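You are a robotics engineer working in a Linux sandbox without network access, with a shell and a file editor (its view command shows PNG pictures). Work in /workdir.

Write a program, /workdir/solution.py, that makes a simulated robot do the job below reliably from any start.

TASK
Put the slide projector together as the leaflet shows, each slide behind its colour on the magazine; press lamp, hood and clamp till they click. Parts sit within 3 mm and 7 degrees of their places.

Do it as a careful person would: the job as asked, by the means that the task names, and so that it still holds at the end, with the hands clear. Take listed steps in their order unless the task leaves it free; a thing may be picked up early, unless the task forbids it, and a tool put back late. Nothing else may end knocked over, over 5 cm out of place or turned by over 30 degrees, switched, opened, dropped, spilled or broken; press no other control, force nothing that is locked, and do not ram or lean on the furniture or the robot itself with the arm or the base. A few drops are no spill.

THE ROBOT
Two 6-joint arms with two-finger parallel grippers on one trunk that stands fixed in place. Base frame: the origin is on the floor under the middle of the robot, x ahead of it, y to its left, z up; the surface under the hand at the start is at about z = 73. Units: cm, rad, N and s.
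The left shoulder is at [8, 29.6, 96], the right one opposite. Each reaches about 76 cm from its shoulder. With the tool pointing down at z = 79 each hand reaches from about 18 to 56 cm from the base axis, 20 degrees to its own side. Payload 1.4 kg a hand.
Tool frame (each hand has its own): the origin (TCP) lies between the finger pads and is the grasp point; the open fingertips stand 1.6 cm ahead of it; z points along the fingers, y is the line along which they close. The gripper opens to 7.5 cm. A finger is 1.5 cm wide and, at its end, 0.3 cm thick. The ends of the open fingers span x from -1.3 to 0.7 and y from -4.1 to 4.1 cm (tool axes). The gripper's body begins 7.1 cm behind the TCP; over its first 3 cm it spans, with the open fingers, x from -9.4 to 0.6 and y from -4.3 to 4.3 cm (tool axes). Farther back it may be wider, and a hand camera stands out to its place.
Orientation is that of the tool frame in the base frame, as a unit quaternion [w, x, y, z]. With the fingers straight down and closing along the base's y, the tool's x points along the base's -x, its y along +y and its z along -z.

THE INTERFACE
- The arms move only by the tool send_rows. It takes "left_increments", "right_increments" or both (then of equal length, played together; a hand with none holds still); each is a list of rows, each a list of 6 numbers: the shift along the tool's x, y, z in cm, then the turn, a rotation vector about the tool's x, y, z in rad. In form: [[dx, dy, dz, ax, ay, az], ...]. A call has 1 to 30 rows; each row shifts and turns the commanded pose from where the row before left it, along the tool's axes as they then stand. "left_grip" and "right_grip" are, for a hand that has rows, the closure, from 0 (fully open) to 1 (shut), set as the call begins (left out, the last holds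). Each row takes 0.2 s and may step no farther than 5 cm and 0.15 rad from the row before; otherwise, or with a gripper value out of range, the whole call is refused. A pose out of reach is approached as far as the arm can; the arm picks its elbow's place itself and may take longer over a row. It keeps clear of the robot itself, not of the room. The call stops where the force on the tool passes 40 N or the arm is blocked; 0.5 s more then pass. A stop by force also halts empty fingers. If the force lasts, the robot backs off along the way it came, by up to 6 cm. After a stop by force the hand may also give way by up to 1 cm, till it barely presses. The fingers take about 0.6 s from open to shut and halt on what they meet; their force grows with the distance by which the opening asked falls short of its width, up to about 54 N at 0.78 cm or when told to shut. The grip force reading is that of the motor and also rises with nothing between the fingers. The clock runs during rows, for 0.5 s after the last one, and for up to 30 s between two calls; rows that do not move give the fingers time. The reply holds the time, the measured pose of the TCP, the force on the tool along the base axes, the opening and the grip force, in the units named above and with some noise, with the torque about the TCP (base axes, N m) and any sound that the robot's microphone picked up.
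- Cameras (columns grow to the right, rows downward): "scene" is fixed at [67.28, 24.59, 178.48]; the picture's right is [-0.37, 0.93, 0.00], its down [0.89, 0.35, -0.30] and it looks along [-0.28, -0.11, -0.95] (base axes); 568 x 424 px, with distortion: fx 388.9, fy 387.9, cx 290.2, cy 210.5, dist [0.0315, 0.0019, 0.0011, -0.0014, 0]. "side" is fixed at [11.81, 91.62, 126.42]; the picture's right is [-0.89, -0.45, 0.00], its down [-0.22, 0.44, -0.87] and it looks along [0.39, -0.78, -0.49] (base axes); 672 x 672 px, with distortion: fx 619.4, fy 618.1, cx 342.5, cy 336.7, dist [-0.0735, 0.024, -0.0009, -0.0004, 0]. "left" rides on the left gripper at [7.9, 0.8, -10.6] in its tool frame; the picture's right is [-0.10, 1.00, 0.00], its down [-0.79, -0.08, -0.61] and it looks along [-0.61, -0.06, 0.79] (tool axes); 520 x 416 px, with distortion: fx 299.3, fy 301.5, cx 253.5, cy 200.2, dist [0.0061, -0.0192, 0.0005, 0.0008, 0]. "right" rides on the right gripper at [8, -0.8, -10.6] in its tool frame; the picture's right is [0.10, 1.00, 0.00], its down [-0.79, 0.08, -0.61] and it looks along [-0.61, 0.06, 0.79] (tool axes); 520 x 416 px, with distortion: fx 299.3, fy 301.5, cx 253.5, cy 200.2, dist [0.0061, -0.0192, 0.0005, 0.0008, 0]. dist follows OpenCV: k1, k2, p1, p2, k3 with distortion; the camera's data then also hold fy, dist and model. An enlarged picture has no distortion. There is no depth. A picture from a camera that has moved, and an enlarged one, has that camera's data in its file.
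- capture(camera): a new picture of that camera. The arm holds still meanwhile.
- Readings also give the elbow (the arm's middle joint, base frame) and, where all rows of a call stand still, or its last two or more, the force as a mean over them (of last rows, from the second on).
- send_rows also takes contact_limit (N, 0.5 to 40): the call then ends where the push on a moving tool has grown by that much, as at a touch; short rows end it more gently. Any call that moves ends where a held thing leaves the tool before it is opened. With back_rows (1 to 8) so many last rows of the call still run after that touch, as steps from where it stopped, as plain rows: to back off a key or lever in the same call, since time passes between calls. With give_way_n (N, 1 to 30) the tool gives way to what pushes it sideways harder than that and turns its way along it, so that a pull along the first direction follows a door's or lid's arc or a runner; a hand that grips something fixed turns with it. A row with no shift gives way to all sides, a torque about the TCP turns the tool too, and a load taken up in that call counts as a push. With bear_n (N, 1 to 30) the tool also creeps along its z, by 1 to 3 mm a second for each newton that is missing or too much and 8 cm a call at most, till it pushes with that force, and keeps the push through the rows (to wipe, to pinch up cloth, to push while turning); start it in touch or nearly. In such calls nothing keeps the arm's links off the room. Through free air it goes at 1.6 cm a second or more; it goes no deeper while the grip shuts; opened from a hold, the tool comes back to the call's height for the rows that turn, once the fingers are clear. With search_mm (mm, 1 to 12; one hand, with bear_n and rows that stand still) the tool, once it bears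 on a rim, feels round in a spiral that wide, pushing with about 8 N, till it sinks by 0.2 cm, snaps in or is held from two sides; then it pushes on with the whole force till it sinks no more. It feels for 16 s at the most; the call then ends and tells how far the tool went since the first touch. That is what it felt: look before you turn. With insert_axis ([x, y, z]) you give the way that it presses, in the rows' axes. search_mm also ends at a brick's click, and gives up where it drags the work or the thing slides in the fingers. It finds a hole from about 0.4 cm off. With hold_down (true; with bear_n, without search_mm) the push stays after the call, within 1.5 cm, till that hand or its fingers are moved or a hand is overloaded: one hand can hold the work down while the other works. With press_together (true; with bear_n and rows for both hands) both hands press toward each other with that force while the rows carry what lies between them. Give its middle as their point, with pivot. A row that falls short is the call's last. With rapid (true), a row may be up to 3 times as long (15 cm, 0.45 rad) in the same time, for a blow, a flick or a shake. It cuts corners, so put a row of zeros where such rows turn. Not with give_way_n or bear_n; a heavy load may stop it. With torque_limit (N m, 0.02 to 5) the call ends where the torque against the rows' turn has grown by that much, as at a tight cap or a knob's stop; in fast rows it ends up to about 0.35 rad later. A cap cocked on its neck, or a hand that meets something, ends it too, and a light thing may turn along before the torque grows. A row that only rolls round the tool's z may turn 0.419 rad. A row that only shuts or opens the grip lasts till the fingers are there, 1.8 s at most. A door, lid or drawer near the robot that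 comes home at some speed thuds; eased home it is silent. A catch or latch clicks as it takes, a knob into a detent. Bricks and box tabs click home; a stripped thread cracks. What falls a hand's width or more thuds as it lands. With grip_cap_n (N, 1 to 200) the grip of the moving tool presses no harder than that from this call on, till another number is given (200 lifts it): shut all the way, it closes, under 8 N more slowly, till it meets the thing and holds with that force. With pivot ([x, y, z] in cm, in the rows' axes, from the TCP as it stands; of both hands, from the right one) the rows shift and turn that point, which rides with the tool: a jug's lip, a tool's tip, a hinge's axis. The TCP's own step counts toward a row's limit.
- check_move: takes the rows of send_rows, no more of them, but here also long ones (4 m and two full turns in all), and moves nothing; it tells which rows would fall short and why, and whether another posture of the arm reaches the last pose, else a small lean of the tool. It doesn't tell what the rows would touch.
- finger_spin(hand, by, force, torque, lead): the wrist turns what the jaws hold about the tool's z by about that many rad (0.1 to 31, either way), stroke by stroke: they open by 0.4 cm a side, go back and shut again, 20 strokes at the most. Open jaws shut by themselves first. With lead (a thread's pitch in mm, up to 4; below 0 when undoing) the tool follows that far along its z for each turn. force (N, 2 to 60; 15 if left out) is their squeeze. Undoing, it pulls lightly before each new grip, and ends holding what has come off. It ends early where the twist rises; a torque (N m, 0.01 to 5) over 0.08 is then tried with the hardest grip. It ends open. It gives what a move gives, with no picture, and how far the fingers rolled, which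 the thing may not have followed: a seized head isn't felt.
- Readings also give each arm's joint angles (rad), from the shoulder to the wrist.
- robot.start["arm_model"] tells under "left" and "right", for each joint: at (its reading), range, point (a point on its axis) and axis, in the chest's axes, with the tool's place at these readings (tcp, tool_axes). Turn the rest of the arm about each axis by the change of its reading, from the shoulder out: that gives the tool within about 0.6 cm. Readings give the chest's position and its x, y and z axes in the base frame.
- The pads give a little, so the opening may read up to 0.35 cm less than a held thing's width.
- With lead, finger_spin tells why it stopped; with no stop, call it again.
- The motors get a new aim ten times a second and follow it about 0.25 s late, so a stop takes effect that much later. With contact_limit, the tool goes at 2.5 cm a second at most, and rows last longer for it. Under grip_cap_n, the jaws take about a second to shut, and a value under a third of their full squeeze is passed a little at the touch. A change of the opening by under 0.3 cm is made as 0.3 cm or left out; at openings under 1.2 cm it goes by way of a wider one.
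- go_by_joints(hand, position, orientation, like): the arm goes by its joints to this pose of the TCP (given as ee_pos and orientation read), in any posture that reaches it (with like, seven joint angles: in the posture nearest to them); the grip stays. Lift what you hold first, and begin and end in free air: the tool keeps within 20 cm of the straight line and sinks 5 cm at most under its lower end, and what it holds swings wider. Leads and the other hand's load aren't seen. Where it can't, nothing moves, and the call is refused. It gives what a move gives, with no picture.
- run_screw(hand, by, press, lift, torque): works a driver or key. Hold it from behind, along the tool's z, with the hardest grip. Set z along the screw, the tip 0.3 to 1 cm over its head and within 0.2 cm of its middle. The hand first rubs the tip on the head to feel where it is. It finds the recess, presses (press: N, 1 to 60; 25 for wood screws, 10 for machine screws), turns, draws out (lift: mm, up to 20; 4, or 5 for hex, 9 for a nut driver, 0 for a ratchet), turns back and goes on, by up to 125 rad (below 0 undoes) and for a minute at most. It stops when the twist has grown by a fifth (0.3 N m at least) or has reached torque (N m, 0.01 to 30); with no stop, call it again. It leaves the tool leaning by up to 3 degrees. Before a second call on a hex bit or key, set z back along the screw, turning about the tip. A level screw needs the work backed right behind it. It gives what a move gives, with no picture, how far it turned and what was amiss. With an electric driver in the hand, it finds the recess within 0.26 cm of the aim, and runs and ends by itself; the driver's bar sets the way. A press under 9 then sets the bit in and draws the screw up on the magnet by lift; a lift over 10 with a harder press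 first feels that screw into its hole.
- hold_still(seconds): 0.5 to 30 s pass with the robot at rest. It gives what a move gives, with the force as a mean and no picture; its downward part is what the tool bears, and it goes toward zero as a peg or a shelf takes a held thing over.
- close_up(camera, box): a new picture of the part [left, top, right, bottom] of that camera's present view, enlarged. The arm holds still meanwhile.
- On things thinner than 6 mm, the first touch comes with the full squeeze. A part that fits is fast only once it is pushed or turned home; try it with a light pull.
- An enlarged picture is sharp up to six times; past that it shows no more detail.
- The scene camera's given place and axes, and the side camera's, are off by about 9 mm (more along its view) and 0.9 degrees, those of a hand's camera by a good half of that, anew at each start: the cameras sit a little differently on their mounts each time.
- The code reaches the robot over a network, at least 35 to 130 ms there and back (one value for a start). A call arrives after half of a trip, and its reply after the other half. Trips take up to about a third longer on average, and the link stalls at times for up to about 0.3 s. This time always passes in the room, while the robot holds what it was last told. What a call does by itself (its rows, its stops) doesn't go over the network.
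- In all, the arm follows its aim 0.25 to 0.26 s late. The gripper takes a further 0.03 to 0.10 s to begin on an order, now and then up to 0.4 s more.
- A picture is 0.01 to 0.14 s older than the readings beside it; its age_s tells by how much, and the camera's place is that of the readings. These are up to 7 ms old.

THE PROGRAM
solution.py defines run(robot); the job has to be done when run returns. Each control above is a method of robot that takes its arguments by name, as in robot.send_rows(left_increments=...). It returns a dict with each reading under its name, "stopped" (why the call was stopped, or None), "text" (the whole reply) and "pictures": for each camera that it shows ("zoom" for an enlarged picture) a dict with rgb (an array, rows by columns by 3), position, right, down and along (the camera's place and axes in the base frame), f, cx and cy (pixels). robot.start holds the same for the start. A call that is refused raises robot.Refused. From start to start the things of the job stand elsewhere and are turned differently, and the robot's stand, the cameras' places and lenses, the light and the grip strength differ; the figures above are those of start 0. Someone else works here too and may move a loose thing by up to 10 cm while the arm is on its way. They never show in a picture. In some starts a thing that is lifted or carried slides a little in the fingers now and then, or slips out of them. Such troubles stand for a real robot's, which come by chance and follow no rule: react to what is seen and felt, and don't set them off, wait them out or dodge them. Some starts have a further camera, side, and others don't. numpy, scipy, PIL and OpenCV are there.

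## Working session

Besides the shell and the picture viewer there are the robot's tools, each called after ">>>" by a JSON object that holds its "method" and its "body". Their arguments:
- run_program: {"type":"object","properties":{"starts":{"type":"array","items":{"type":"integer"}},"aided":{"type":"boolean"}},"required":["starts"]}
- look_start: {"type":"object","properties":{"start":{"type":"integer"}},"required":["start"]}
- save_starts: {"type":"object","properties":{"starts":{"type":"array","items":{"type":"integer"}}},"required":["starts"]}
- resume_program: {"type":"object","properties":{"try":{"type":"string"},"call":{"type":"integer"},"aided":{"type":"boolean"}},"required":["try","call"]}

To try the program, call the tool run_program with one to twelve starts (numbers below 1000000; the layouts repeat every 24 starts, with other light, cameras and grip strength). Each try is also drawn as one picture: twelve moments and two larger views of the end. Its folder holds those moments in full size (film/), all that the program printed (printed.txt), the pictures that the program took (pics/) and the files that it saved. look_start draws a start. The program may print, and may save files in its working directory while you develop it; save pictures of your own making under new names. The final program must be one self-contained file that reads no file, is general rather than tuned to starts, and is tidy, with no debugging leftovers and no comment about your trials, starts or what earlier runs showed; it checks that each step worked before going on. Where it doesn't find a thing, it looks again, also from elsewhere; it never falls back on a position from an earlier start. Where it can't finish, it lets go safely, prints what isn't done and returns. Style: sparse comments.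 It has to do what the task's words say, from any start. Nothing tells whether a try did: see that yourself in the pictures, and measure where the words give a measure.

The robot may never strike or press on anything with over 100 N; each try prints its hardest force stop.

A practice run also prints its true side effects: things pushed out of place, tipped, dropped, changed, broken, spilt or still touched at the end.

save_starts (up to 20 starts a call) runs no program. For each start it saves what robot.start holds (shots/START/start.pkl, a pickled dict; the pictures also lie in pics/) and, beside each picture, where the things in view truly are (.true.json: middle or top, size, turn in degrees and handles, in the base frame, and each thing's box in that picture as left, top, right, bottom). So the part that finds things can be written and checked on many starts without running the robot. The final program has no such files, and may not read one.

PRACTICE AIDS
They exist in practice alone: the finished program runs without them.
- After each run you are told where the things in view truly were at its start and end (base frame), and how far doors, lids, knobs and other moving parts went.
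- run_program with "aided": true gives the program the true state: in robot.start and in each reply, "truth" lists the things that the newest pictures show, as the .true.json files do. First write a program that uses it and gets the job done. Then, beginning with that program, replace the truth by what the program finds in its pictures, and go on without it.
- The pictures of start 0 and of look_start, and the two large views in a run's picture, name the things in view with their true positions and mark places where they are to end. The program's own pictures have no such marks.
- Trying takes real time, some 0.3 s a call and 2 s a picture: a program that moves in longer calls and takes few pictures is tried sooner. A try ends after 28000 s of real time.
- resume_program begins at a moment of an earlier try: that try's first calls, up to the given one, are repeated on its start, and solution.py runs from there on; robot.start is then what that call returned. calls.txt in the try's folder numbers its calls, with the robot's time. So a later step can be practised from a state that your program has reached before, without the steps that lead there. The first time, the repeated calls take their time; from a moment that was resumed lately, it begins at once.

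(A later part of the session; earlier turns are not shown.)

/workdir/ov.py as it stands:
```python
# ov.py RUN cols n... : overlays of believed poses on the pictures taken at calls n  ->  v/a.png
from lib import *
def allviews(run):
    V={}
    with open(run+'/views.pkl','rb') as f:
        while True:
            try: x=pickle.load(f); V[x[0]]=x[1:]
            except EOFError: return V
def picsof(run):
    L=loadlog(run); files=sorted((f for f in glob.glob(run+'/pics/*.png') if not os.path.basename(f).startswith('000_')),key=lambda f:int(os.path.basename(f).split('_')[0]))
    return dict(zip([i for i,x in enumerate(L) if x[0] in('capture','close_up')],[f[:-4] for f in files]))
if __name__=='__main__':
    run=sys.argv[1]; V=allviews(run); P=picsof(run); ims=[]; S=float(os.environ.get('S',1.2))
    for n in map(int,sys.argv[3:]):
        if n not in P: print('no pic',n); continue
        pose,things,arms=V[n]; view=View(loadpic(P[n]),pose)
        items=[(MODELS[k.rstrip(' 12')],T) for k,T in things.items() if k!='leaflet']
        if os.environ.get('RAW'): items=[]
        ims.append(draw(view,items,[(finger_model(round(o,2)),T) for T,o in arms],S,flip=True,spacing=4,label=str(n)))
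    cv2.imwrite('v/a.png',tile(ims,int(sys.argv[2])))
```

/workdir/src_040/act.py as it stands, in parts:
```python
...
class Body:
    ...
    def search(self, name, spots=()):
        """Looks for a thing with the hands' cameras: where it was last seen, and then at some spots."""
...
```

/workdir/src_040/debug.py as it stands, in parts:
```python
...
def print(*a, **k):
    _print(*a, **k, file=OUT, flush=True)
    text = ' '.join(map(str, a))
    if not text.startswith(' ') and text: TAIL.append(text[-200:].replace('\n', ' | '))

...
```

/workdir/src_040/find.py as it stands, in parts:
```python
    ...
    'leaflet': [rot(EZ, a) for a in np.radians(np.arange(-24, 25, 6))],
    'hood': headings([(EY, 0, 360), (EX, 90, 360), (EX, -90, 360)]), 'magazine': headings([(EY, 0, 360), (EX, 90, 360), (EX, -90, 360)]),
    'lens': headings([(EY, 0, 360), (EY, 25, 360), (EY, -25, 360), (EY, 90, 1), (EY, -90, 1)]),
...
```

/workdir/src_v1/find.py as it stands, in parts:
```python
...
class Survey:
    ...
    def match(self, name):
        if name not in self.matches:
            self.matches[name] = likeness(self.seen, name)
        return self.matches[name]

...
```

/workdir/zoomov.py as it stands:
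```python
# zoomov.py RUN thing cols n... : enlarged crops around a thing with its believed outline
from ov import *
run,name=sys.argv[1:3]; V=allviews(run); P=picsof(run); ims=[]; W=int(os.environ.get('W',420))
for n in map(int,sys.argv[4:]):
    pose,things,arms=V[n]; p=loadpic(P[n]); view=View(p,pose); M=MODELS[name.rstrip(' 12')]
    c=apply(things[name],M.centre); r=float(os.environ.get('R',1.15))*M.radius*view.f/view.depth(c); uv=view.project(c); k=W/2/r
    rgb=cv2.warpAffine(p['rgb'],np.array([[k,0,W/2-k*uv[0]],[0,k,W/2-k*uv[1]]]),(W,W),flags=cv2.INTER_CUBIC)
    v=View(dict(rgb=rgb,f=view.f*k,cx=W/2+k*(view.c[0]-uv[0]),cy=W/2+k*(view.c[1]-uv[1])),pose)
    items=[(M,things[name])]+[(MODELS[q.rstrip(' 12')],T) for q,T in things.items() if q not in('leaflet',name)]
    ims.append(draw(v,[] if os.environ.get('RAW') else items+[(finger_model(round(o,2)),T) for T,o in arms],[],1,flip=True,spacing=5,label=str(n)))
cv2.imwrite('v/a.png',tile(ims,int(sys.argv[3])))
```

```bash
cd /workdir && grep -n "class Fit" -A22 src/see.py; grep -n "^def fit" -A62 src/see.py; grep -o "magazine[?!]* [0-9.]*/[0-9]*" runs/040_start165/trace.txt | sed 's/magazine//' | tr '\n' ' '
```

```text
191:class Fit:
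192-    """A pose, the share of its edges that the picture bears out, and what the picture alone tells about it."""
193-
194-    def __init__(self, pose, support=0.0, count=0, info=np.zeros((6, 6)), pull=np.zeros(6), cost=0.0):
195-        self.pose, self.support, self.count, self.info, self.pull, self.cost = pose, support, count, info, pull, cost
196-        self.merit, self.colour = support - 0.004 * cost, 0.0
197-        self.good = count >= 25 and support > 0.39 + 6 / count and cost < 30
198-        self.fair = self.good or (count >= 25 and support > 0.31 + 5 / count and cost < 8)
199-        self.false = count > 100 and support < 0.25
200-
201-
202-def difference(T, start):
203-    return np.concatenate([T[:3, 3] - start[:3, 3], rotvec(T[:3, :3] @ start[:3, :3].T)])
204-
205-
206-def settle(view, edges, now, T, prior, width):
207-    """One robust step from the pose now toward the nearest edges, narrowing as it goes."""
208-    P, uv, normal = edges.place(view, now)
209-    J, offset, delta = jacobian(view, P, normal, now[:3, 3]), difference(now, T), np.zeros(6)
210-    place, height = peaks(edges.profiles(view, uv, normal, int(2.5 * width) + 1), 4)
211-    weight = edges.weight * min(0.5, 60 / edges.weight.sum())
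212-    for width in np.geomspace(width, 1.0, 7):
213-        found, trust = nearest(place, height, J @ delta, width)
222:def fit(view, model, T, cov, others=(), riders=(), start=None, spacing=4.0):
223-    """Pose of a model from its edges in a view, given a guess T and that guess's covariance."""
224-    prior, start = np.linalg.inv(cov), T if start is None else start
225-    edges_at = lambda P: Edges(view, model, P, [*others, *((m, P @ local) for m, local in riders)], spacing)
226-    edges = edges_at(start)
227-    if len(edges.index) < 12:
228-        return Fit(T)
229-    deltas, cell = guesses(view, edges, start, cov)
230-    found = [settle(view, edges, moved(start, delta), T, prior, 1.3 * cell) for delta in [np.zeros(6), *deltas]]
231-    found = sorted(found, key=lambda f: -f.merit)[:3]
232-    best = max((settle(view, edges, f.pose, T, prior, 3.0) for f in found), key=lambda f: f.merit)
233-    for _ in range(3):
234-        edges, before = edges_at(best.pose), best.pose
235-        if len(edges.index) < 12:
236-            return Fit(T)
237-        best = settle(view, edges, before, T, prior, 2.2)
238-        if np.abs(edges.place(view, best.pose)[1] - edges.place(view, before)[1]).max() < 1.0:
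239-            break
240-    return best
241-
242-
243-def stitch(wide, tiles):
244-    """One picture made of enlarged parts of a fixed camera's view, with the plain picture filling the gaps."""
245-    f, size = tiles[0]['f'], np.array(tiles[0]['rgb'].shape[1::-1])
246-    centres = np.array([[t['cx'], t['cy']] for t in tiles])
247-    c = centres.max(0)
248-    shape = tuple((c - centres.min(0) + size).astype(int).tolist())
249-    own = np.array([[wide['f'], 0, wide['cx']], [0, wide.get('fy', wide['f']), wide['cy']], [0, 0, 1]])
250-    maps = cv2.initUndistortRectifyMap(own, np.array(wide.get('dist', np.zeros(5))), None, np.array([[f, 0, c[0]], [0, f, c[1]], [0, 0, 1]]), shape, cv2.CV_32FC1)
251-    rgb = cv2.remap(wide['rgb'], *maps, cv2.INTER_LINEAR, borderMode=cv2.BORDER_REPLICATE)
252-    plain = rgb.copy()
253-    for tile, centre in zip(tiles, centres):
254-        k = f / tile['f']
255-        A = np.column_stack([k * np.eye(2), c - k * centre])
256-        same = cv2.warpAffine(plain, A, tuple(size.tolist()), flags=cv2.WARP_INVERSE_MAP, borderMode=cv2.BORDER_REPLICATE)
257-        gain = np.median((same[::4, ::4] + 0.5) / (tile['rgb'][::4, ::4] + 0.5), axis=(0, 1))
258-        cv2.warpAffine(np.clip(tile['rgb'] * gain, 0, 255).astype(np.uint8), A, shape, rgb, cv2.INTER_LINEAR, cv2.BORDER_TRANSPARENT)
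259-    return dict(rgb=rgb, f=f, cx=c[0], cy=c[1])
 0.60/275  0.61/184  0.61/745  0.63/218  0.64/199  0.68/81  0.67/136  0.50/467  0.55/319  0.56/494 !! 0.36/63 !! 0.24/118 !! 0.24/115  0.41/460  0.41/451  0.41/452  0.59/178  0.42/318 !! 0.18/900  0.59/786  0.59/687  0.56/709  0.54/715  0.61/678  0.54/699  0.68/809  0.62/730  0.67/841  0.62/864  0.60/900 ? 0.35/154  0.61/900 !! 0.17/175  0.60/900 !! 0.10/69  0.60/900 !! 0.09/70  0.60/900 !! 0.09/69  0.61/900  0.60/900 !! 0.24/900 !! 0.25/900 !! 0.24/900 !! 0.22/900 !! 0.26/900 !! 0.06/42 !! 0.28/900 !! 0.28/758 ? 0.41/257 !! 0.28/708  0.42/226  0.42/365 !! 0.28/529  0.43/410 !! 0.35/900  0.50/833 !! 0.28/82  0.40/900 !! 0.27/90  0.40/900 !! 0.02/61  0.40/900  0.49/742  0.43/900 !! 0.34/173  0.42/900 ? 0.39/168  0.42/900  0.42/711  0.43/900  0.49/166  0.43/900 ? 0.39/165 ? 0.39/900 ? 0.40/626  0.41/897  0.47/220  0.43/794  0.49/193 ? 0.38/868 ? 0.36/572  0.42/816  0.53/294  0.46/702  0.51/259  0.44/728 ? 0.35/458  0.48/668  0.51/319  0.51/604  0.47/510  0.51/667  0.45/485  0.47/583  0.52/298 !! 0.27/120  0.49/483 !! 0.35/106  0.52/388 ? 0.39/283 ? 0.36/311  0.50/425 ? 0.41/294  0.47/444 ? 0.38/302  0.49/436 ? 0.35/316  0.47/439 ? 0.34/336  0.47/445 ? 0.33/337  0.47/447 ? 0.33/327  0.48/464  0.51/269  0.45/380 ? 0.35/206 ? 0.38/382  0.52/659 
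```

```bash
cd /workdir && awk '/#427 /,/#502 /' runs/040_start165/trace.txt | sed 's/projector[^;]*;//; s/optics tr[^;]*;//; s/hood[^;]*;//; s/  */ /g; s/t=[0-9.]* //' | cut -c1-130 | grep -v " top " | head -120
```

```text
 #427 r n=5 [39.14, 6.4, 86.12] F[0.2, -0.5, 0.4] op=0.26/30.3 
 #428 r n=16 [39.06, 6.32, 84.78] F[-0.1, -0.9, -0.2] op=0.26/29.8 
 @429 r magazine 0.61/900/c2 d=0.09,0.0; *green 0.46/107/c3 d=0.79,3.5
 #431 r n=16 [39.48, 6.39, 84.52] F[2.3, 1.8, -0.2] op=0.26/30.6 
 #432 r n=15 [39.63, 6.36, 84.07] F[-0.1, -1.0, 5.2] op=0.26/30.6 
 feel left [0.12 0.02 1.53]
 #433 r n=13 [39.55, 6.34, 84.08] F[-1.2, -0.4, 3.4] op=0.26/30.7 
 bear [0.04 0. 0.04] [-0.1 -0.3 0.1]
 #434 r n=17 [39.56, 6.3, 84.51] F[0.1, -0.3, 0.4] op=0.26/30.6 
 @435 r magazine 0.60/900/c1 d=0.05,0.0; *green? 0.38/104/c0 d=0.01,0.2
 #437 r n=16 [39.53, 6.37, 84.07] F[-2.7, -2.4, 4.9] op=0.26/30.5 
 feel left [-0.01 0.06 1.58]
 #438 r n=13 [39.5, 6.36, 84.08] F[-1.3, -0.4, 4.7] op=0.26/30.2 
 bear [-0.04 0.05 0.03] [ 0. -0.4 0.3]
 #439 r n=17 [39.5, 6.34, 84.39] F[0.7, 0.7, -0.8] op=0.26/30.4 
 @440 r magazine 0.60/900/c1 d=0.04,0.0; *green 0.50/109/c1 d=0.53,1.8
 post_witness (call 441)
 @442 r magazine 0.60/900/c1 d=0.02,0.0; *green 0.49/108/c0 d=0.03,0.1
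 #444 r n=15 [39.81, 6.38, 84.24] F[0.1, 0.3, 0.8] op=0.26/30.6 
 #445 r n=14 [40.0, 6.31, 84.28] F[0.7, 1.5, 0.3] op=0.26/30.7 
 #446 r n=16 [39.94, 6.34, 84.08] F[-0.6, -1.0, 7.4] op=0.26/30.6 
 feel left [ 0.01 -0.02 1.86]
 #447 r n=13 [39.79, 6.51, 84.07] F[-0.6, -0.6, 5.9] op=0.26/30.0 
 bear [-0.13 0.14 0.03] [-0.1 -0. 0.1]
 #448 r n=17 [40.01, 6.41, 84.23] F[-0.6, 0.0, 0.4] op=0.26/30.0 
 @449 r magazine 0.61/900/c0 d=0.05,0.1; *green? 0.37/105/c0 d=0.00,0.1
 #451 r n=14 [40.09, 6.38, 84.25] F[0.2, -0.2, 1.6] op=0.26/30.9 
 #452 r n=16 [40.06, 6.34, 84.09] F[-0.6, -0.1, 6.9] op=0.26/30.3 
 feel left [-0.06 0.03 1.88]
 #453 r n=13 [40.04, 6.39, 84.12] F[0.7, 1.2, 5.1] op=0.26/30.5 
 bear [-0.08 0.07 0.06] [0.2 0.1 0.1]
 #454 r n=16 [39.87, 6.26, 84.21] F[0.6, -0.9, -0.5] op=0.26/30.5 
 @455 r magazine 0.60/900/c1 d=0.03,0.0; *green 0.47/113/c2 d=0.67,2.4
 #457 r n=15 [40.13, 6.28, 84.22] F[1.7, 1.4, 2.7] op=0.26/30.5 
 #458 r n=14 [40.17, 6.25, 84.18] F[-0.8, -1.0, 2.4] op=0.26/30.4 
 #459 r n=14 [40.17, 6.25, 84.17] F[-0.9, -1.6, 1.9] op=0.26/30.7 
 #460 r n=16 [40.21, 6.21, 84.0] F[-2.9, -4.5, 8.4] op=0.26/30.9 
 feel left [-0.1 -0.16 2.12]
 #461 r n=13 [40.36, 6.34, 84.04] F[0.8, -0.1, 6.6] op=0.26/30.8 
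 bear [ 0.05 -0.04 0.08] [-0.4 -0.1 -0.1]
 #462 r n=17 [40.49, 6.38, 84.13] F[-1.1, -0.2, 2.9] op=0.26/30.9 
 @463 r magazine!! 0.24/900/c1 d=0.00,0.0; *green? 0.41/107/c0 d=0.04,0.2
 #465 r n=14 [40.47, 6.44, 84.1] F[-2.1, -1.9, 3.6] op=0.26/30.6 
 #466 r n=14 [40.51, 6.4, 84.1] F[-1.1, -1.2, 3.0] op=0.26/30.4 
 #467 r n=14 [40.54, 6.38, 84.11] F[0.8, -0.3, 3.1] op=0.26/30.7 
 #468 r n=16 [40.74, 6.44, 83.56] F[-2.7, -3.3, 10.0] op=0.26/30.7 
 feel left [ 0.38 -0.07 1.69]
 #469 r n=13 [40.71, 6.46, 83.59] F[-0.6, -1.6, 7.1] op=0.26/30.1 
 bear [ 0.34 -0.05 0.07] [ 0. -0.8 -0.1]
 #470 r n=17 [40.8, 6.4, 83.8] F[0.7, 0.2, 2.2] op=0.26/30.5 
 @471 r magazine!! 0.25/900/c6 d=0.00,0.0; *green!! 0.25/106/c0 d=0.00,0.0
 #473 r n=14 [40.78, 6.39, 83.76] F[-0.3, 0.2, 3.1] op=0.26/30.7 
 #474 r n=14 [40.74, 6.43, 83.78] F[-1.3, 0.1, 1.4] op=0.26/30.7 
 #475 r n=14 [40.66, 6.42, 83.81] F[0.6, 0.2, 2.9] op=0.26/30.6 
 #476 r n=16 [40.57, 6.4, 83.63] F[-0.9, -2.1, 6.8] op=0.26/30.3 
 feel left [0.25 0.11 1.74]
 #477 r n=13 [40.58, 6.41, 83.61] F[-0.5, -1.2, 4.6] op=0.26/30.5 
 bear [0.25 0.12 0.02] [ 0.4 -0.7 0. ]
 #478 r n=17 [40.57, 6.46, 83.78] F[0.1, -0.4, 1.8] op=0.26/31.0 
 @479 r magazine!! 0.24/900/c2 d=0.00,0.0; *green!! 0.30/101/c5 d=0.00,0.0
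 post_witness (call 480)
 @481 r magazine!! 0.22/900/c7 d=0.00,0.0; *green!! 0.31/104/c4 d=0.00,0.0
 #483 r n=14 [40.34, 6.46, 83.78] F[-1.1, -2.9, 1.4] op=0.26/30.5 
 #484 r n=14 [40.33, 6.46, 83.81] F[0.5, 0.2, 1.5] op=0.26/30.5 
 #485 r n=14 [40.3, 6.46, 83.81] F[0.6, -0.3, 1.8] op=0.26/30.2 
 #486 r n=15 [40.29, 6.48, 83.65] F[-0.8, -1.6, 8.6] op=0.26/30.2 
 feel left [ 0.08 -0.03 1.75]
 #487 r n=13 [40.21, 6.5, 83.63] F[-1.2, -1.2, 6.0] op=0.26/30.9 
 bear [ 0. -0.01 0.01] [-0. -0.4 0.1]
 #488 r n=17 [40.33, 6.51, 83.79] F[-0.7, -1.2, 1.8] op=0.26/30.2 
 @489 r magazine!! 0.26/900/c3 d=0.00,0.0; *green!! 0.32/105/c4 d=0.00,0.0
 #491 r n=14 [40.29, 6.51, 83.8] F[-0.4, -0.9, 2.5] op=0.26/30.5 
 #492 r n=14 [40.29, 6.53, 83.79] F[0.0, -0.9, 3.1] op=0.26/30.9 
 #493 r n=14 [40.26, 6.54, 83.81] F[0.2, -0.8, 1.0] op=0.26/30.3 
 #494 r n=15 [40.25, 6.55, 83.61] F[-0.5, -1.4, 8.9] op=0.26/30.1 
 feel left [-0.06 -0.21 1.73]
 #495 r n=13 [40.19, 6.58, 83.64] F[0.0, -2.3, 7.4] op=0.26/30.5 
 bear [-0.12 -0.18 0.04] [-0.5 0. 0.2]
 #496 r n=17 [40.09, 6.47, 83.86] F[0.4, -1.0, 0.8] op=0.26/30.3 
 @497 r magazine!! 0.28/900/c3 d=0.00,0.0; *green? 0.42/99/c8 d=1.49,35.4
 #499 r n=26 [37.47, 6.33, 82.87] F[-3.3, -2.2, 3.2] op=0.26/30.1 
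 #500 r n=15 [37.67, 6.24, 82.94] F[-5.9, -0.5, 4.5] op=0.26/30.5 
 #501 r n=15 [38.77, 6.19, 83.26] F[-8.4, -0.9, 4.4] op=0.26/30.7 
 #502 r n=16 [38.71, 6.21, 83.08] F[-14.0, -3.1, 13.7] op=0.26/30.9 
```

```bash
cd /workdir && cat > t40.py <<'E'
import re,glob,collections
for f in sorted(glob.glob('runs/039_*/trace.txt')+glob.glob('runs/040_*/trace.txt')):
    out=[]
    for l in open(f):
        m=re.match(r'\s+@(\d+) ([lr]) ',l)
        if m:
            for star,name,s,c in re.findall(r'( \*|  )([a-z ]+?)[?!]* ([0-9.]+)/(\d+)',l):
                if name.strip() in('magazine','hood','projector','slide tra','optics tr') and 0.22<=float(s)<0.33 and int(c)>300: out.append(f'{m.group(1)}{star.strip()}{name.strip()[:3]} {s}/{c}')
    print(f[5:17],out)
E
python t40.py
```

```text
039_start121 []
039_start123 []
039_start125 []
039_start131 []
039_start134 []
039_start136 []
039_start138 []
039_start140 []
039_start142 []
039_start143 []
040_start145 []
040_start148 []
040_start149 []
040_start157 []
040_start158 []
040_start160 []
040_start162 []
040_start165 ['463mag 0.24/900', '471mag 0.25/900', '479mag 0.24/900', '481mag 0.22/900', '489mag 0.26/900', '497mag 0.28/900', '505mag 0.28/758', '513mag 0.28/708', '574mag 0.28/529']
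040_start166 []
040_start167 []
```

```bash
cd /workdir && cat > t41.py <<'E'
import re,glob,collections,numpy as np
D=collections.defaultdict(list)
for f in sorted(glob.glob('runs/039_*/trace.txt')+glob.glob('runs/040_*/trace.txt')):
    for l in open(f):
        if '== ' in l: part=re.search(r'== (.*) \(',l).group(1)
        m=re.search(r'in_seat True \[([^\]]*)\]',l)
        if m and '165' not in f: D[part].append([float(v) for v in m.group(1).split()])
for k,v in D.items(): v=np.array(v); print(k,len(v),v.min(0),v.max(0))
E
python t41.py; grep -n "== \|^[a-z]" runs/040_start145/trace.txt | cut -c1-150 | head -20
```

```text
lamp 38 [ 0.   -0.04  0.08] [0.06 0.16 1.11]
mirror 19 [ 0.   -0.03  0.13] [ 0.05 -0.    0.78]
condenser 1 19 [ 0.01 -0.2   0.27] [0.2  0.02 3.3 ]
condenser 2 19 [ 0.01 -0.14  0.25] [0.05 0.06 1.52]
filter 19 [ 0.01 -0.03  0.11] [0.06 0.03 0.92]
hood 58 [ 0.02 -0.02  0.09] [0.21 0.32 2.63]
lens 37 [ 0.01 -0.05  0.04] [0.11 0.   0.58]
clamp 54 [ 0.   -0.19  0.3 ] [0.11 0.13 2.1 ]
magazine 36 [0.01 0.01 0.17] [0.07 0.05 0.58]
green 36 [ 0.01 -0.05  0.25] [0.11 0.02 3.13]
red 36 [ 0.01 -0.1   0.28] [ 0.09 -0.    1.35]
white 36 [ 0.01 -0.03  0.14] [0.09 0.02 2.9 ]
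blue 36 [ 0.01 -0.05  0.23] [0.08 0.01 1.45]
yellow 36 [ 0.01 -0.06  0.25] [0.07 0.02 1.94]
purple 36 [ 0.01 -0.05  0.15] [0.08 0.01 1.91]
orange 36 [ 0.02 -0.15  0.18] [0.1  0.01 3.97]
19: == lamp (call 26, t=49.7)
190:the lamp does not go in
201:the lamp has slid in the fingers
209:the lamp has slid in the fingers
217:the lamp has slid in the fingers
225:the lamp has slid in the fingers
233:the lamp has slid in the fingers
241:the lamp has slid in the fingers
248:found missing []
333: == mirror (call 252, t=542.9)
374: == condenser 1 (call 280, t=595.9)
416: == condenser 2 (call 308, t=651.6)
462: == filter (call 340, t=723.3)
506: == hood (call 370, t=781.9)
578: == lens (call 422, t=889.2)
623: == clamp (call 453, t=957.5)
635:the clamp has moved
762: == magazine (call 547, t=1165.2)
802: == green (call 572, t=1212.5)
845: == red (call 602, t=1275.6)
```

```bash
cd /workdir && awk '/== lamp/,/== mirror/' runs/040_start145/trace.txt | sed 's/optics tr[^;]*;//; s/slide tra[^;]*;//; s/hood[^;]*;//; s/condenser[^;]*;//g; s/  */ /g; s/t=[0-9.]* //; s/op=[^ ]*//' | cut -c1-140 | grep -v "^ #" | head -150
```

```text
 == lamp (call 26, t=49.7)
 in_seat False [11.7 -4.1 89.7] [-17.83 -0.22 1.88]
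 plan_haul L g=167 w=0.80 cosskew=0 tilts 22>22 via [40.18 11.69 73. ] up [ 0. -0. 1.] 0.1s
 plan_pick L g=300 w=2.20 cosskew=0 tilts 46>45 0.6s
 approach (call 26)
 plan_haul L g=167 w=0.80 cosskew=0 tilts 22>22 via [40.18 11.69 73. ] up [ 0. -0. 1.] 0.0s
 @30 l lamp 0.71/60/c0 d=0.01,0.5; *projector 0.55/900/c1 d=0.15,0.2
 plan_haul L g=167 w=0.80 cost=-0.19 skew=0 tilts 22>22 via [40.18 11.66 73. ] up [ 0. -0. 1.] 0.0s
 close_on (call 30)
 @33 l lens 0.64/99/c2 d=0.22,0.3; *projector 0.54/900/c0 d=0.08,0.1
 open_and_leave (call 39)
 @45 l lamp 0.69/50/c0 d=0.07,0.4; *projector 0.52/900/c1 d=1.06,0.3
 @47 l magazine 0.64/60/c0 d=0.02,0.0; *projector 0.59/900/c0 d=0.03,0.1
 approach (call 47)
 plan_pick L g=325 w=2.20 cosskew=0 tilts 46>45 0.5s
 @50 l projector 0.61/326/c1 d=0.09,0.3; *lamp 0.72/115/c2 d=0.03,0.2
 plan_pick L g=325 w=2.20 cosskew=0 tilts 46>45 0.5s
 close_on (call 50)
 @53 l projector 0.63/273/c1 d=0.09,0.1; *lamp 0.67/75/c1 d=0.05,0.5
 @59 l projector 0.47/171/c3 d=0.70,1.0; *lamp 0.72/46/c0 d=0.03,0.2
 plan_place L g=0 w=2.11 cosskew=0 tilts 0>44 0.3s
 set_in (call 59)
 post_witness (call 60)
 @62 l projector 0.48/900/c3 d=0.69,1.3; *lamp 0.50/59/c0 d=0.03,0.3
 @63 r projector 0.58/900/c1 d=0.22,0.4; *lamp 0.69/105/c1 d=0.27,2.0
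 @66 l projector 0.51/900/c0 d=0.05,0.1; *lamp? 0.48/52/c0 d=0.01,0.1
 @67 r projector 0.59/821/c0 d=0.02,0.1; *lamp 0.72/104/c0 d=0.03,0.2
 feel left [ 0.25 -0.19 1.4 ]
 bear [ 0.17 -0.05 -0.06] [ 0. -0.6 0. ]
 @72 l projector 0.52/900/c0 d=0.02,0.0; *lamp? 0.48/53/c0 d=0.01,0.0
 @73 r projector 0.60/830/c0 d=0.01,0.0; *lamp 0.71/106/c0 d=0.02,0.1
 feel left [ 0.4 -0.19 1.43]
 bear [ 0.19 -0.04 -0.1 ] [ 0.4 -0.4 0.1]
 @79 l projector 0.51/900/c0 d=0.06,0.1; *lamp 0.49/69/c1 d=1.14,12.9
 @80 r projector 0.58/825/c0 d=0.01,0.0; *lamp 0.72/127/c3 d=1.15,12.2
 post_witness (call 80)
 @81 l projector 0.51/900/c0 d=0.02,0.0; *lamp 0.53/54/c1 d=0.09,0.4
 @82 r projector 0.59/827/c0 d=0.01,0.0; *lamp 0.73/124/c1 d=0.03,0.2
 feel left [ 0.28 -0.23 1.4 ]
 bear [ 0.15 -0.05 -0.1 ] [ 0.4 -0.7 0.1]
 @86 l projector 0.52/900/c0 d=0.07,0.1; *lamp? 0.49/50/c0 d=0.01,0.1
 @87 r projector 0.59/832/c0 d=0.01,0.0; *lamp 0.76/99/c0 d=0.01,0.1
 feel left [ 0.37 -0.27 1.41]
 bear [ 0.15 -0.03 -0.07] [ 0.2 -0.5 0.2]
 @92 l projector 0.51/900/c0 d=0.07,0.1; *lamp? 0.50/52/c0 d=0.01,0.1
 @93 r projector 0.59/818/c0 d=0.01,0.0; *lamp 0.72/101/c0 d=0.01,0.1
 feel left [ 0.27 -0.1 1.38]
 bear [ 0.12 -0.08 -0.1 ] [ 0.2 -0.3 -0.2]
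 @97 l projector 0.52/900/c0 d=0.06,0.1; *lamp? 0.48/53/c0 d=0.01,0.1
 @98 r projector 0.59/828/c0 d=0.00,0.0; *lamp 0.72/105/c0 d=0.01,0.1
 feel left [ 0.34 -0.05 1.43]
 bear [ 0.13 -0.01 -0.12] [ 0.4 -0.6 0. ]
 @102 l projector 0.51/900/c0 d=0.01,0.0; *lamp 0.52/53/c0 d=0.00,0.1
 @103 r projector 0.58/846/c0 d=0.01,0.0; *lamp 0.74/98/c0 d=0.02,0.1
 feel left [ 0.3 -0.14 1.38]
 bear [ 0.14 -0.06 -0.06] [-0. -0.4 -0.3]
 @109 l projector 0.52/900/c0 d=0.03,0.0; *lamp 0.48/73/c0 d=0.69,8.1
 @110 r projector 0.59/823/c0 d=0.01,0.0; *lamp 0.70/126/c26 d=0.59,7.0
 post_witness (call 110)
 @111 l projector 0.52/900/c0 d=0.02,0.0; *lamp? 0.50/48/c1 d=0.02,0.3
 @112 r projector 0.59/825/c0 d=0.01,0.0; *lamp 0.71/123/c1 d=0.02,0.3
 feel left [ 0.18 -0.1 1.35]
 bear [ 0.03 0.1 -0.1 ] [ 0.1 -0.4 -0.1]
 @117 l projector 0.53/900/c0 d=0.08,0.1; *lamp? 0.50/48/c0 d=0.01,0.2
 @118 r projector 0.59/815/c0 d=0.01,0.0; *lamp 0.72/104/c1 d=0.03,0.2
 feel left [ 0.22 -0.02 1.36]
 bear [ 0.12 0.17 -0.08] [ 0.3 -0.2 0.2]
 @122 l projector 0.51/900/c0 d=0.04,0.1; *lamp 0.54/47/c0 d=0.01,0.2
 @123 r projector 0.58/830/c0 d=0.01,0.0; *lamp 0.73/106/c0 d=0.02,0.1
 feel left [ 0.24 -0.17 1.37]
 bear [ 0.1 0.06 -0.1 ] [ 0.1 -0.7 0.1]
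 @128 l projector 0.54/900/c0 d=0.03,0.0; *lamp? 0.47/46/c0 d=0.00,0.1
 @129 r projector 0.59/802/c0 d=0.01,0.0; *lamp 0.72/106/c0 d=0.02,0.0
 feel left [ 0.13 -0.1 1.33]
 bear [ 0.04 0.1 -0.07] [ 0.1 0.1 -0.1]
 @136 l projector 0.53/900/c0 d=0.05,0.1; *lamp 0.53/48/c2 d=0.02,0.1
 @137 r projector 0.59/839/c0 d=0.01,0.0; *lamp 0.76/97/c0 d=0.01,0.1
 feel left [ 0.15 -0.12 1.37]
 bear [ 0.02 0.02 -0.09] [ 0.4 -0. -0. ]
 @142 l projector 0.53/900/c0 d=0.06,0.1; *lamp? 0.50/49/c0 d=0.00,0.0
 @143 r projector 0.58/837/c0 d=0.00,0.0; *lamp 0.73/105/c0 d=0.01,0.1
 feel left [ 0.17 -0.14 1.37]
 bear [ 0.03 0.04 -0.09] [ 0.4 0. -0.1]
 @147 l projector 0.53/900/c0 d=0.06,0.1; *lamp? 0.51/49/c0 d=0.00,0.1
 @148 r projector 0.59/810/c0 d=0.00,0.0; *lamp 0.72/107/c0 d=0.01,0.1
 feel left [ 0.18 -0.23 1.36]
 bear [ 0.07 0.05 -0.1 ] [ 0. -0.2 -0.3]
the lamp does not go in
 @154 l projector 0.53/900/c1 d=0.17,0.2; *lamp? 0.52/45/c0 d=0.00,0.0
 plan_place L g=0 w=2.11 cosskew=0 tilts 0>46 via [60.5 11.4 74.1] up [-1. 0. 0.] 2.1s
 set_in (call 154)
 post_witness (call 156)
 @157 l lens 0.66/200/c1 d=0.08,0.3; magazine 0.56/69/c0 d=0.04,0.1; clamp!! 0.36/62/c4 d=0.00,0.0; *lamp 0.69/47/c1 d=0.01,0.1
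 @158 r projector 0.66/417/c0 d=0.00,0.0; *lamp 0.60/60/c1 d=0.07,0.1
the lamp has slid in the fingers
 @159 l lens 0.67/190/c0 d=0.01,0.3; clamp!! 0.37/58/c3 d=0.00,0.0; *lamp 0.71/45/c1 d=0.01,0.0
 plan_place L g=0 w=2.11 cosskew=0 tilts 0>46 via [62.5 11.4 74.1] up [-1. 0. 0.] 2.2s
 set_in (call 159)
 post_witness (call 160)
 @161 l lens 0.61/228/c0 d=0.01,0.2; clamp? 0.39/67/c7 d=0.00,0.0; *lamp 0.69/48/c1 d=0.01,0.0
 @162 r projector 0.65/246/c0 d=0.01,0.0; *lamp!! 0.40/24/c0 d=0.00,0.0
the lamp has slid in the fingers
 @163 l lens 0.62/211/c0 d=0.01,0.1; clamp!! 0.38/64/c6 d=0.00,0.0; *lamp 0.71/45/c1 d=0.00,0.0
 plan_place L g=0 w=2.11 cosskew=0 tilts 0>46 via [62.5 11.4 74.1] up [-1. 0. 0.] 2.2s
 set_in (call 163)
 post_witness (call 164)
 @165 l lens 0.61/227/c0 d=0.01,0.0; clamp!! 0.38/67/c6 d=0.00,0.0; *lamp 0.71/48/c1 d=0.01,0.0
 @166 r projector 0.65/247/c0 d=0.00,0.0; *lamp!! 0.40/24/c0 d=0.00,0.0
the lamp has slid in the fingers
 @167 l lens 0.62/210/c0 d=0.01,0.0; clamp!! 0.38/64/c7 d=0.00,0.0; *lamp 0.70/45/c1 d=0.00,0.0
 plan_place L g=0 w=2.11 cosskew=0 tilts 0>46 via [62.5 11.4 74.1] up [-1. 0. 0.] 2.3s
 set_in (call 167)
 post_witness (call 168)
 @169 l lens 0.60/227/c0 d=0.01,0.0; clamp? 0.41/66/c8 d=0.00,0.0; *lamp 0.70/48/c1 d=0.00,0.0
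 @170 r projector 0.65/248/c0 d=0.00,0.0; *lamp!! 0.42/23/c0 d=0.00,0.0
the lamp has slid in the fingers
 @171 l lens 0.62/211/c0 d=0.00,0.0; clamp!! 0.38/63/c7 d=0.00,0.0; *lamp 0.70/46/c0 d=0.00,0.0
 plan_place L g=0 w=2.11 cosskew=0 tilts 0>46 via [62.5 11.4 74.1] up [-1. 0. 0.] 2.3s
 set_in (call 171)
 post_witness (call 172)
 @173 l lens 0.61/225/c0 d=0.03,0.1; clamp!! 0.38/66/c6 d=0.00,0.0; *lamp 0.71/47/c1 d=0.00,0.0
 @174 r projector 0.65/249/c0 d=0.00,0.0; *lamp!! 0.42/22/c0 d=0.00,0.0
the lamp has slid in the fingers
 @175 l lens 0.62/217/c0 d=0.00,0.1; clamp!! 0.38/64/c7 d=0.00,0.0; *lamp 0.71/45/c0 d=0.00,0.0
 plan_place L g=0 w=2.11 cosskew=0 tilts 0>46 via [62.5 11.4 74.1] up [-1. 0. 0.] 2.4s
 set_in (call 175)
 post_witness (call 176)
 @177 l lens 0.62/227/c0 d=0.00,0.0; clamp? 0.41/66/c8 d=0.00,0.0; *lamp 0.69/48/c1 d=0.00,0.0
 @178 r projector 0.64/251/c0 d=0.00,0.0; *lamp!! 0.38/22/c0 d=0.00,0.0
the lamp has slid in the fingers
 stock @188
 *slide tra 0.68/508/c1 d=0.04,0.1
 *optics tr 0.75/265/c0 d=0.01,0.0
 *projector 0.48/900/c0 d=0.03,0.0
found missing []
 @191 top magazine 0.62/124/c0 d=0.03,0.1; lens 0.66/52/c0 d=0.00,0.0; *projector 0.52/900/c0 d=0.01,0.0
 @192 r projector 0.56/900/c1 d=2.02,3.4; 
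 @194 r projector 0.63/873/c1 d=0.22,0.3; 
 @196 r magazine 0.64/729/c0 d=0.01,0.1; lens 0.66/172/c1 d=0.06,0.1; projector 0.70/61/c1 d=0.06,0.1; clamp? 0.37/96/c2 d=0.00,0.0;
 @197 l projector 0.53/583/c2 d=0.13,0.4; *lamp 0.66/45/c1 d=0.00,0.0
 plan_place L g=0 w=2.11 cosskew=0 tilts 0>46 via [53.82 49.03 74.9 ] up [-1. 0. 0.] 2.6s
 set_in (call 197)
 post_witness (call 198)
 @200 l *lamp 0.61/47/c1 d=0.00,0.0
 @201 r *lamp 0.74/90/c0 d=0.05,0.1
 @204 l *lamp 0.56/46/c0 d=0.00,0.0
 @205 r *lamp 0.72/60/c0 d=0.04,0.1
 feel left [0.41 0.15 0.61]
 open_and_leave (call 206)
 in_seat False [30.42 -3.9 91.2 ] [-39.92 6.99 2.2 ]
```

```bash
cd /workdir && sed -n 140,159p src/plan.py; sed -n 172,345p src/plan.py
```

```text
    'magazine': [(EY, 5.67, [(x, 0, 1.7) for x in (-4, -2, 0, 2, 4)], FULL, 0), (EX, 0.32, [(-5.5, y, 1.8) for y in (-0.6, 0.6)], FULL, 1.5),
                 *[(EY, 0.9, [(x, s * 2.38, 1.6) for x in (-2.25, -0.75, 0.75, 2.25)], FULL, 0.7) for s in SIGNS]],
    'projector': [(EX, 0.8, [(GATE_X, AXIS_Y + y, 8.7) for y in (-2.4, -1.2, 0, 1.2, 2.4)], FULL, 0),
                  (EY, 6.4, [(GATE_X, AXIS_Y, 6.2)], FULL, 1.5), (EY, 6.4, [(GATE_X, AXIS_Y, 8.2)], FULL, 2.0)]}
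SQUARE = [a @ b for a in spins(EX, 4) for b in spins(EZ, 2)]
ALIKE = {'lamp': spins(EZ, 36), 'lens': spins(EX, 36), 'mirror': spins(EX, 4), 'filter': SQUARE, 'condenser': SQUARE, 'clamp': spins(EZ, 2),
         'hood': [np.eye(4)], 'magazine': [np.eye(4)], **{c: [a @ b for a in spins(EX, 2) for b in spins(EZ, 2)] for c in LABELS}}
ROUND = {'lamp': EZ, 'lens': EX}
STANDS = {'lamp': [turn(EY, np.pi / 2)], 'lens': [np.eye(4)], 'hood': [np.eye(4)], 'magazine': [np.eye(4)],
          'condenser': [*spins(EX, 4), *spins(EY, 4)[1::2]], 'clamp': spins(EY, 4), **{c: spins(EY, 4)[1::2] for c in ('mirror', 'filter', *LABELS)}}
HOLDERS = [(tray, (x, HOLDER_Y, BOARD + 2.5), half, 1.9) for tray, slots in (('optics tray', OPTICS_HOLDERS), ('slide tray', SLIDE_HOLDERS)) for x, half in slots]
HOLDERS += [('projector', (x, AXIS_Y, AXIS_Z), half, 2.5) for x, half in SLOTS.values()]
PICK_GAP, DROP_GAP, BACK_OFF, REGRASP = 0.45, 0.28, 5.0, 2.5


@lru_cache(None)
def grasps_of(kind):
    return Grasps.around(MODELS[kind], FAMILIES[kind])




class Station:
    """Like poses of a part at one place, with the cost of each grasp there, by arm, in the best of them."""

    def __init__(self, kind, poses, gaps=PICK_GAP, extra=0.0, holder=None, stops=(1.0,), skews=0.0):
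        self.model, self.poses, self.holder, self.stops = MODELS[kind], np.array(poses), holder, stops
        self.gaps, self.extra, self.skews = [np.broadcast_to(x, len(poses)) for x in (gaps, extra, skews)]

    def estimate(self, arms, grasps):
        """Costs by arm, pose and grasp, with nothing in the way but the table."""
        T = (self.poses[:, None] @ grasps.poses).reshape(-1, 4, 4)
        cost, k = np.full((len(arms), len(T)), np.inf), np.flatnonzero(T[:, 2, 2] < -0.3)
        k = k[(T[k, 2, :3] @ HULL.T).min(1) + T[k, 2, 3] > TOP - 0.15]
        cost[:, k] = [ease(arm, T[k], max(self.stops[0] + 1, 3)) for arm in arms] if len(k) else 0
        return cost.reshape(len(arms), len(self.poses), -1) + self.extra[:, None]

    def rate(self, arms, scene, grasps, itself=(), room=ROOM):
        T = (self.poses[:, None] @ grasps.poses).reshape(-1, 4, 4)
        opening = np.minimum(grasps.widths + 2 * self.gaps[:, None], 7.5).ravel()
        cost = self.estimate(arms, grasps).reshape(len(arms), -1)
        for width in np.unique(opening):
            k, least = np.flatnonzero((opening == width) & np.isfinite(cost).any(0)), NEAR
            for back, up in ((0, 0.2), (1.2, 0), (2.8, 0), (BACK_OFF, 0), (0, 2.5)):
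                least = np.minimum(least, clearance(raised(T[k], back * way_out(T[k]) + up * EZ), hand_at(width), room, [*scene, *itself * (up < 1)]))
                cost[:, k[least <= 0]] = np.inf
                k, least = k[least > 0], least[least > 0]
            cost[:, k] += 0.8 * np.maximum(1 - np.minimum(least, clearance(raised(T[k], 0.2 * EZ), hand_at(width), room + SWAY, scene)) / 0.3, 0)
        cost = cost.reshape(len(arms), len(self.poses), -1)
        self.grasps, self.cost, self.best = grasps, cost.min(1), cost.argmin(1)
        return self

    def tool(self, a, g):
        k = self.best[a, g]
        return self.poses[k] @ self.grasps.poses[g], min(self.grasps.widths[g] + 2 * self.gaps[k], 7.5)


def lying(thing):
    """The pose of a thing; a round one is spun so that its y axis is level."""
    T, axis = thing.pose, ROUND.get(thing.kind)
    level = np.cross(EZ, T[:3, :3] @ axis) if axis is not None else np.zeros(3)
    return T @ frame(Rot.align_vectors([axis, unit(level) @ T[:3, :3]], [axis, EY])[0].as_matrix()) if np.linalg.norm(level) > 0.3 else T


def twists(kind):
    return [turn(ROUND[kind], a) for a in np.radians([0, 25, -25, 180, 155, 205])] if kind in ROUND else [np.eye(4)]


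def swung(thing, angle):
    """The poses of a thing turned on the spot: about its middle and, if it is round, about either end."""
    ends = [s * 0.7 * thing.model.radius * thing.pose[:3, :3] @ ROUND[thing.kind] for s in SIGNS if thing.kind in ROUND]
    return [shift(P) @ turn(EZ, angle) @ shift(-P) @ lying(thing) @ S for P in thing.centre + [np.zeros(3), *ends] for S in twists(thing.kind)]


def start_station(thing, rough):
    """Where a part is taken; if rough, also with the fingers barely open, or askew so that they turn it as they close."""
    poses = [lying(thing) @ S for S in (ALIKE[thing.kind] if thing.kind in ROUND else [np.eye(4)])]
    slopes = [2.5 * T[2, 1] ** 2 * (thing.kind in ROUND) for T in poses]
    ways = [(T, room, slope + extra, 0) for T, slope in zip(poses, slopes) for room, extra in [(PICK_GAP, 0), (0.24, 1)][:1 + rough]]
    if rough and thing.parent is None:
        ways += [(T, 0.5 + 3 * a, 1.5 + 4 * a * a, s * a) for a in np.radians([12, 24, 36, 48]) for s in SIGNS for T in swung(thing, s * a)]
    poses, gaps, extra, skews = zip(*ways)
    return Station(thing.kind, poses, gaps, extra, skews=skews)


def resting(model, R, P):
    return frame(R, P - [*(R @ model.centre)[:2], (model.points @ R[2]).min()])


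def inside(world, P):
    """How far a point lies within the table's edge."""
    return cv2.pointPolygonTest(np.float32(world.outline[:, :2]), (float(P[0]), float(P[1])), True)


def free_spots(world, thing, scene):
    """Level places, well inside the table or a tray, that are far from everything and handy for one arm or for both."""
    size = np.sort(thing.model.high.max(0) - thing.model.centre)[1]
    ring = np.column_stack([circle(size + 0.3, n=8), np.zeros(8)])
    spots = [(x, y, level) for x in np.arange(27, 70, 2.0) for y in np.arange(-58, 74, 2.0) for level in [world.level([x, y, TOP])]
             if inside(world, (x, y)) > size + 3 and (world.level(ring + [x, y, TOP]) == level).all()]
    T, room = np.array([shift(p) for p in spots]), np.zeros(len(spots))
    for radius in [0.4 * size, *(size + np.arange(0, 8))]:
        points = np.array([(x, y, z + 0.25 * max(radius - size, 0)) for x, y in circle(radius, n=int(4 * radius) + 4) for z in (0.7, 2.5)])
        free = clearance(T, points, 0.55, scene) > 0
        T, room = (T[free], room[free]) if radius <= size + 0.1 else (T, room + free * (room >= radius - size - 1.1))
    spots, chosen = T[:, :3, 3], []
    reaches = [reach_to(arm, spots) for arm in world.arms]
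    for reach, count in zip([*reaches, np.maximum(*reaches)], (8, 16, 19)):
        for P in spots[np.argsort(np.maximum(reach - 50, 0) ** 2 / 25 + np.maximum(34 - reach, 0) + 0.08 * np.linalg.norm(spots - thing.centre, axis=1) - room)]:
            if len(chosen) < count and all(np.linalg.norm(P - Q) > 5 for Q in chosen):
                chosen.append(P)
    return chosen


def rests(world, thing, scene):
    """Stations at which a part can be put down to be taken anew."""
    kind, model, skin, out = thing.kind, thing.model, thing.model.skin(0.8), []
    for P in free_spots(world, thing, scene):
        poses = np.array([resting(model, (heading @ S)[:3, :3], P) for S in STANDS[kind] for heading in spins(EZ, 18)])
        room = clearance(raised(poses, 1.0 * EZ), skin, 0.8, scene)
        far = 0.015 * np.linalg.norm(P - thing.centre) + 1.0 * (P[2] > TOP + BOARD + 1)
        for T in poses[room > 0]:
            if (world.level(apply(T, 0.3 * model.centre + 0.7 * model.corners)) == P[2]).all():
                out.append(Station(kind, [T @ S for S in twists(kind)], extra=far))
    for name, place, half, stop in HOLDERS:
        if name in world.things and kind in PLATES and 0.06 < half - model.high[0, 0] < 0.2:
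            T = world[name].pose @ shift(place)
            if clearance(raised(T, 1.0 * EZ), skin, 0.5, world.scene([thing, world[name]]))[0] > 0:
                out += [Station(kind, [T @ S], DROP_GAP, 0.5 + (name == 'projector'), world[name], (stop,)) for S in SQUARE]
    return out


class Move:
    """One pick and place: the arm, the grasp, the two stations and the cost of all that is still to do."""

    def __init__(self, a, g, first, second, cost):
        self.a, self.g, self.first, self.second, self.cost = a, g, first, second, cost


class Stroke(Move):
    """A move in which the fingertips, bearing down with some force or none, lead a part along a way."""

    def __init__(self, a, first, end, cost, way, force):
        super().__init__(a, 0, first, end, cost)
        self.way, self.force = way, force


def cheapest(cost):
    return np.unravel_index(cost.argmin(), cost.shape)


def shortlist(grasps, stations, ends):
    """For each turn of the tool, the grasps that best suit a way of resting together with another one or with an end."""
    ways = {tuple(s.poses[0][2, :3].round(1)): s for s in stations}.values()
    T = [s.poses[:, None] @ grasps.poses for s in ways]
    low = [(P[..., 2, :3] @ HULL.T).min(-1) + P[..., 2, 3] - (s.model.points @ s.poses[0][2, :3]).min() - s.poses[0][2, 3] for s, P in zip(ways, T)]
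    stands = [np.where((h > -0.05) & (P[..., 2, 2] < -0.3), 3 * np.maximum(0.3 - h, 0), np.inf).min(0) for h, P in zip(low, T)]
    turns = np.unique(np.column_stack([grasps.poses[:, :3, 1:3].reshape(-1, 6), grasps.widths]).round(2) + 0.0, axis=0, return_inverse=True)[1].ravel()
    wanted = []
    for first, second in product(stands, [*stands, *ends]):
        cost = first + second + grasps.costs
        order = np.argsort(cost)[:np.isfinite(cost).sum()]
        wanted.append(order[np.unique(turns[order], return_index=True)[1]])
    return np.unique(np.concatenate(wanted))


def connect(world, thing, start, goal, scene, room=ROOM):
    """The first move of the cheapest way between two rated stations, with up to three rests in between."""
    arms, grasps = world.arms, start.grasps
    taking, leaving = start.cost + grasps.costs, goal.cost + grasps.costs
    a, g = cheapest(taking + goal.cost)
    direct = Move(a, g, start, goal, taking[a, g] + goal.cost[a, g])
    if direct.cost <= taking.min() + leaving.min() + REGRASP:
        return direct
    stations = rests(world, thing, scene)
    if not stations:
        return direct
    wanted = shortlist(grasps, stations, [*start.cost, *goal.cost])
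    some = Grasps(grasps.poses[wanted], grasps.widths[wanted], grasps.costs[wanted])
    cost, rated = np.float32([s.estimate(arms, some).min(1) for s in stations]), set()
    while True:
        holding, waiting = [leaving[:, wanted]], []
        for _ in range(3):
            waiting.append((cost + holding[-1]).min((1, 2)) + REGRASP)
            holding.append((cost + waiting[-1][:, None, None]).min(0) + some.costs)
        level, a, g = cheapest(total := np.array(holding[1:]) + start.cost[:, wanted])
        if total.min() >= direct.cost - 0.2:
            return direct
        path = [(cost[:, a, g] + waiting[level]).argmin()]
        for n in range(level, 0, -1):
            path.append((cost[(slice(None), *cheapest(cost[path[-1]] + holding[n]))] + waiting[n - 1]).argmin())
        if rated.issuperset(path):
            return Move(a, wanted[g], start, stations[path[0]].rate(arms, scene, grasps, (), room), total.min())
        for k in set(path) - rated:
```

```bash
cd /workdir && export OMP_NUM_THREADS=1 OPENBLAS_NUM_THREADS=1; grep -n "^def plan_place" -A32 src/plan.py; W=500 R=2.2 python zoomov.py runs/040_start145 lamp 3 72 73 148 157 158 162
```

```text
471:def plan_place(world, thing, goal, firm):
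472-    """Where to take a part as it now lies in the hand; straight to the goal only if the hold is firm."""
473-    start, scene = in_hand(world, thing, grasps_of(thing.kind)), world.scene([thing])
474-    goal.rate(world.arms, scene, start.grasps, (), TIGHT).cost[:, 0] += 0 if firm else np.inf
475-    move = connect(world, thing, start, goal, scene, TIGHT)
476-    return move if np.isfinite(move.cost) else plan_rest(world, thing)
477-
478-
479-# Where the hands work on the projector: the line along which they close, their points, and their most lean.
480-WORK = {'filter': (EX, [(-11, AXIS_Y, 9), (-0.6, AXIS_Y, 9)], 40), 'hood': (EY, [(HOOD_X, AXIS_Y, 12), (HOOD_X, AXIS_Y, 17)], 24),
481-        'clamp': (EY, [(CRADLE_X, AXIS_Y, 8), (CRADLE_X, AXIS_Y, 10)], 40), 'magazine': (EY, [(*WELL, 6)], 32),
482-        'red': (EX, [(-3.5, WELL[1], 9), (5.5, WELL[1], 9)], 40)}
483-
484-
485-def pulls(world, done):
486-    """Free ways along the table for the projector, in the order of how well they bring it within reach."""
487-    projector = world['projector']
488-    steps = np.array([(-x, y, 0) for x in np.arange(0, 22.0) for y in np.arange(-10, 11, 2.0)])
489-    along = lambda ways: raised(np.tile(projector.pose, (len(ways), 1, 1)), ways)
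490-    cost = 0.05 * np.linalg.norm(steps, axis=1) + 0.7 * steps.any(1)
491-    for name in set(WORK) - set(done):
492-        axis, points, most = WORK[name]
493-        turns = [rot(axis, a) @ rot(EZ, np.pi * (k + axis[0] / 2)) @ DOWN for a in np.radians(np.arange(-most, most + 1, 8)) for k in (0, 1)]
494-        T = along(steps)[:, None, None] @ np.array([[frame(R, P) for P in points] for R in turns])
495-        strains = np.array([ease(arm, T.reshape(-1, 4, 4), 3).reshape(T.shape[:3]).max(2).min(1) for arm in world.arms])
496-        strains[np.argmax([np.linalg.norm(arm.kin.base - world.things.get(name, projector).centre) for arm in world.arms])] += 1.2
497-        cost += np.minimum(strains.min(0), 4)
498-    corners, scene = rectangle(-13.2, 13.2, -8.5, 8.5), world.scene([projector, *world.riders(projector)])
499-    rim = np.vstack([lift(np.linspace(a, b, 36), z) for a, b in zip(corners, np.roll(corners, 1, 0)) for z in (1.6, 3.4)])
500-    rooms = np.array([clearance(along(s * steps), rim, 0, [(model, raised(T, EZ)) for model, T in scene], 1.5) for s in np.linspace(0, 1, 20)])
501-    overhang = np.array([-min(inside(world, P + step) for P in apply(projector.pose, lift(corners, 0))) for step in steps])
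502-    for k in np.argsort(cost + steps.any(1) * (0.8 * (1.5 - rooms[5:].min(0)) + 0.3 * np.maximum(overhang + 0.5, 0))):
503-        if not steps[k].any() or (rooms[:, k].min() > min(rooms[0, k], 0.55) - 0.12 and rooms[5:, k].min() > 0.05 and overhang[k] < 3):
```

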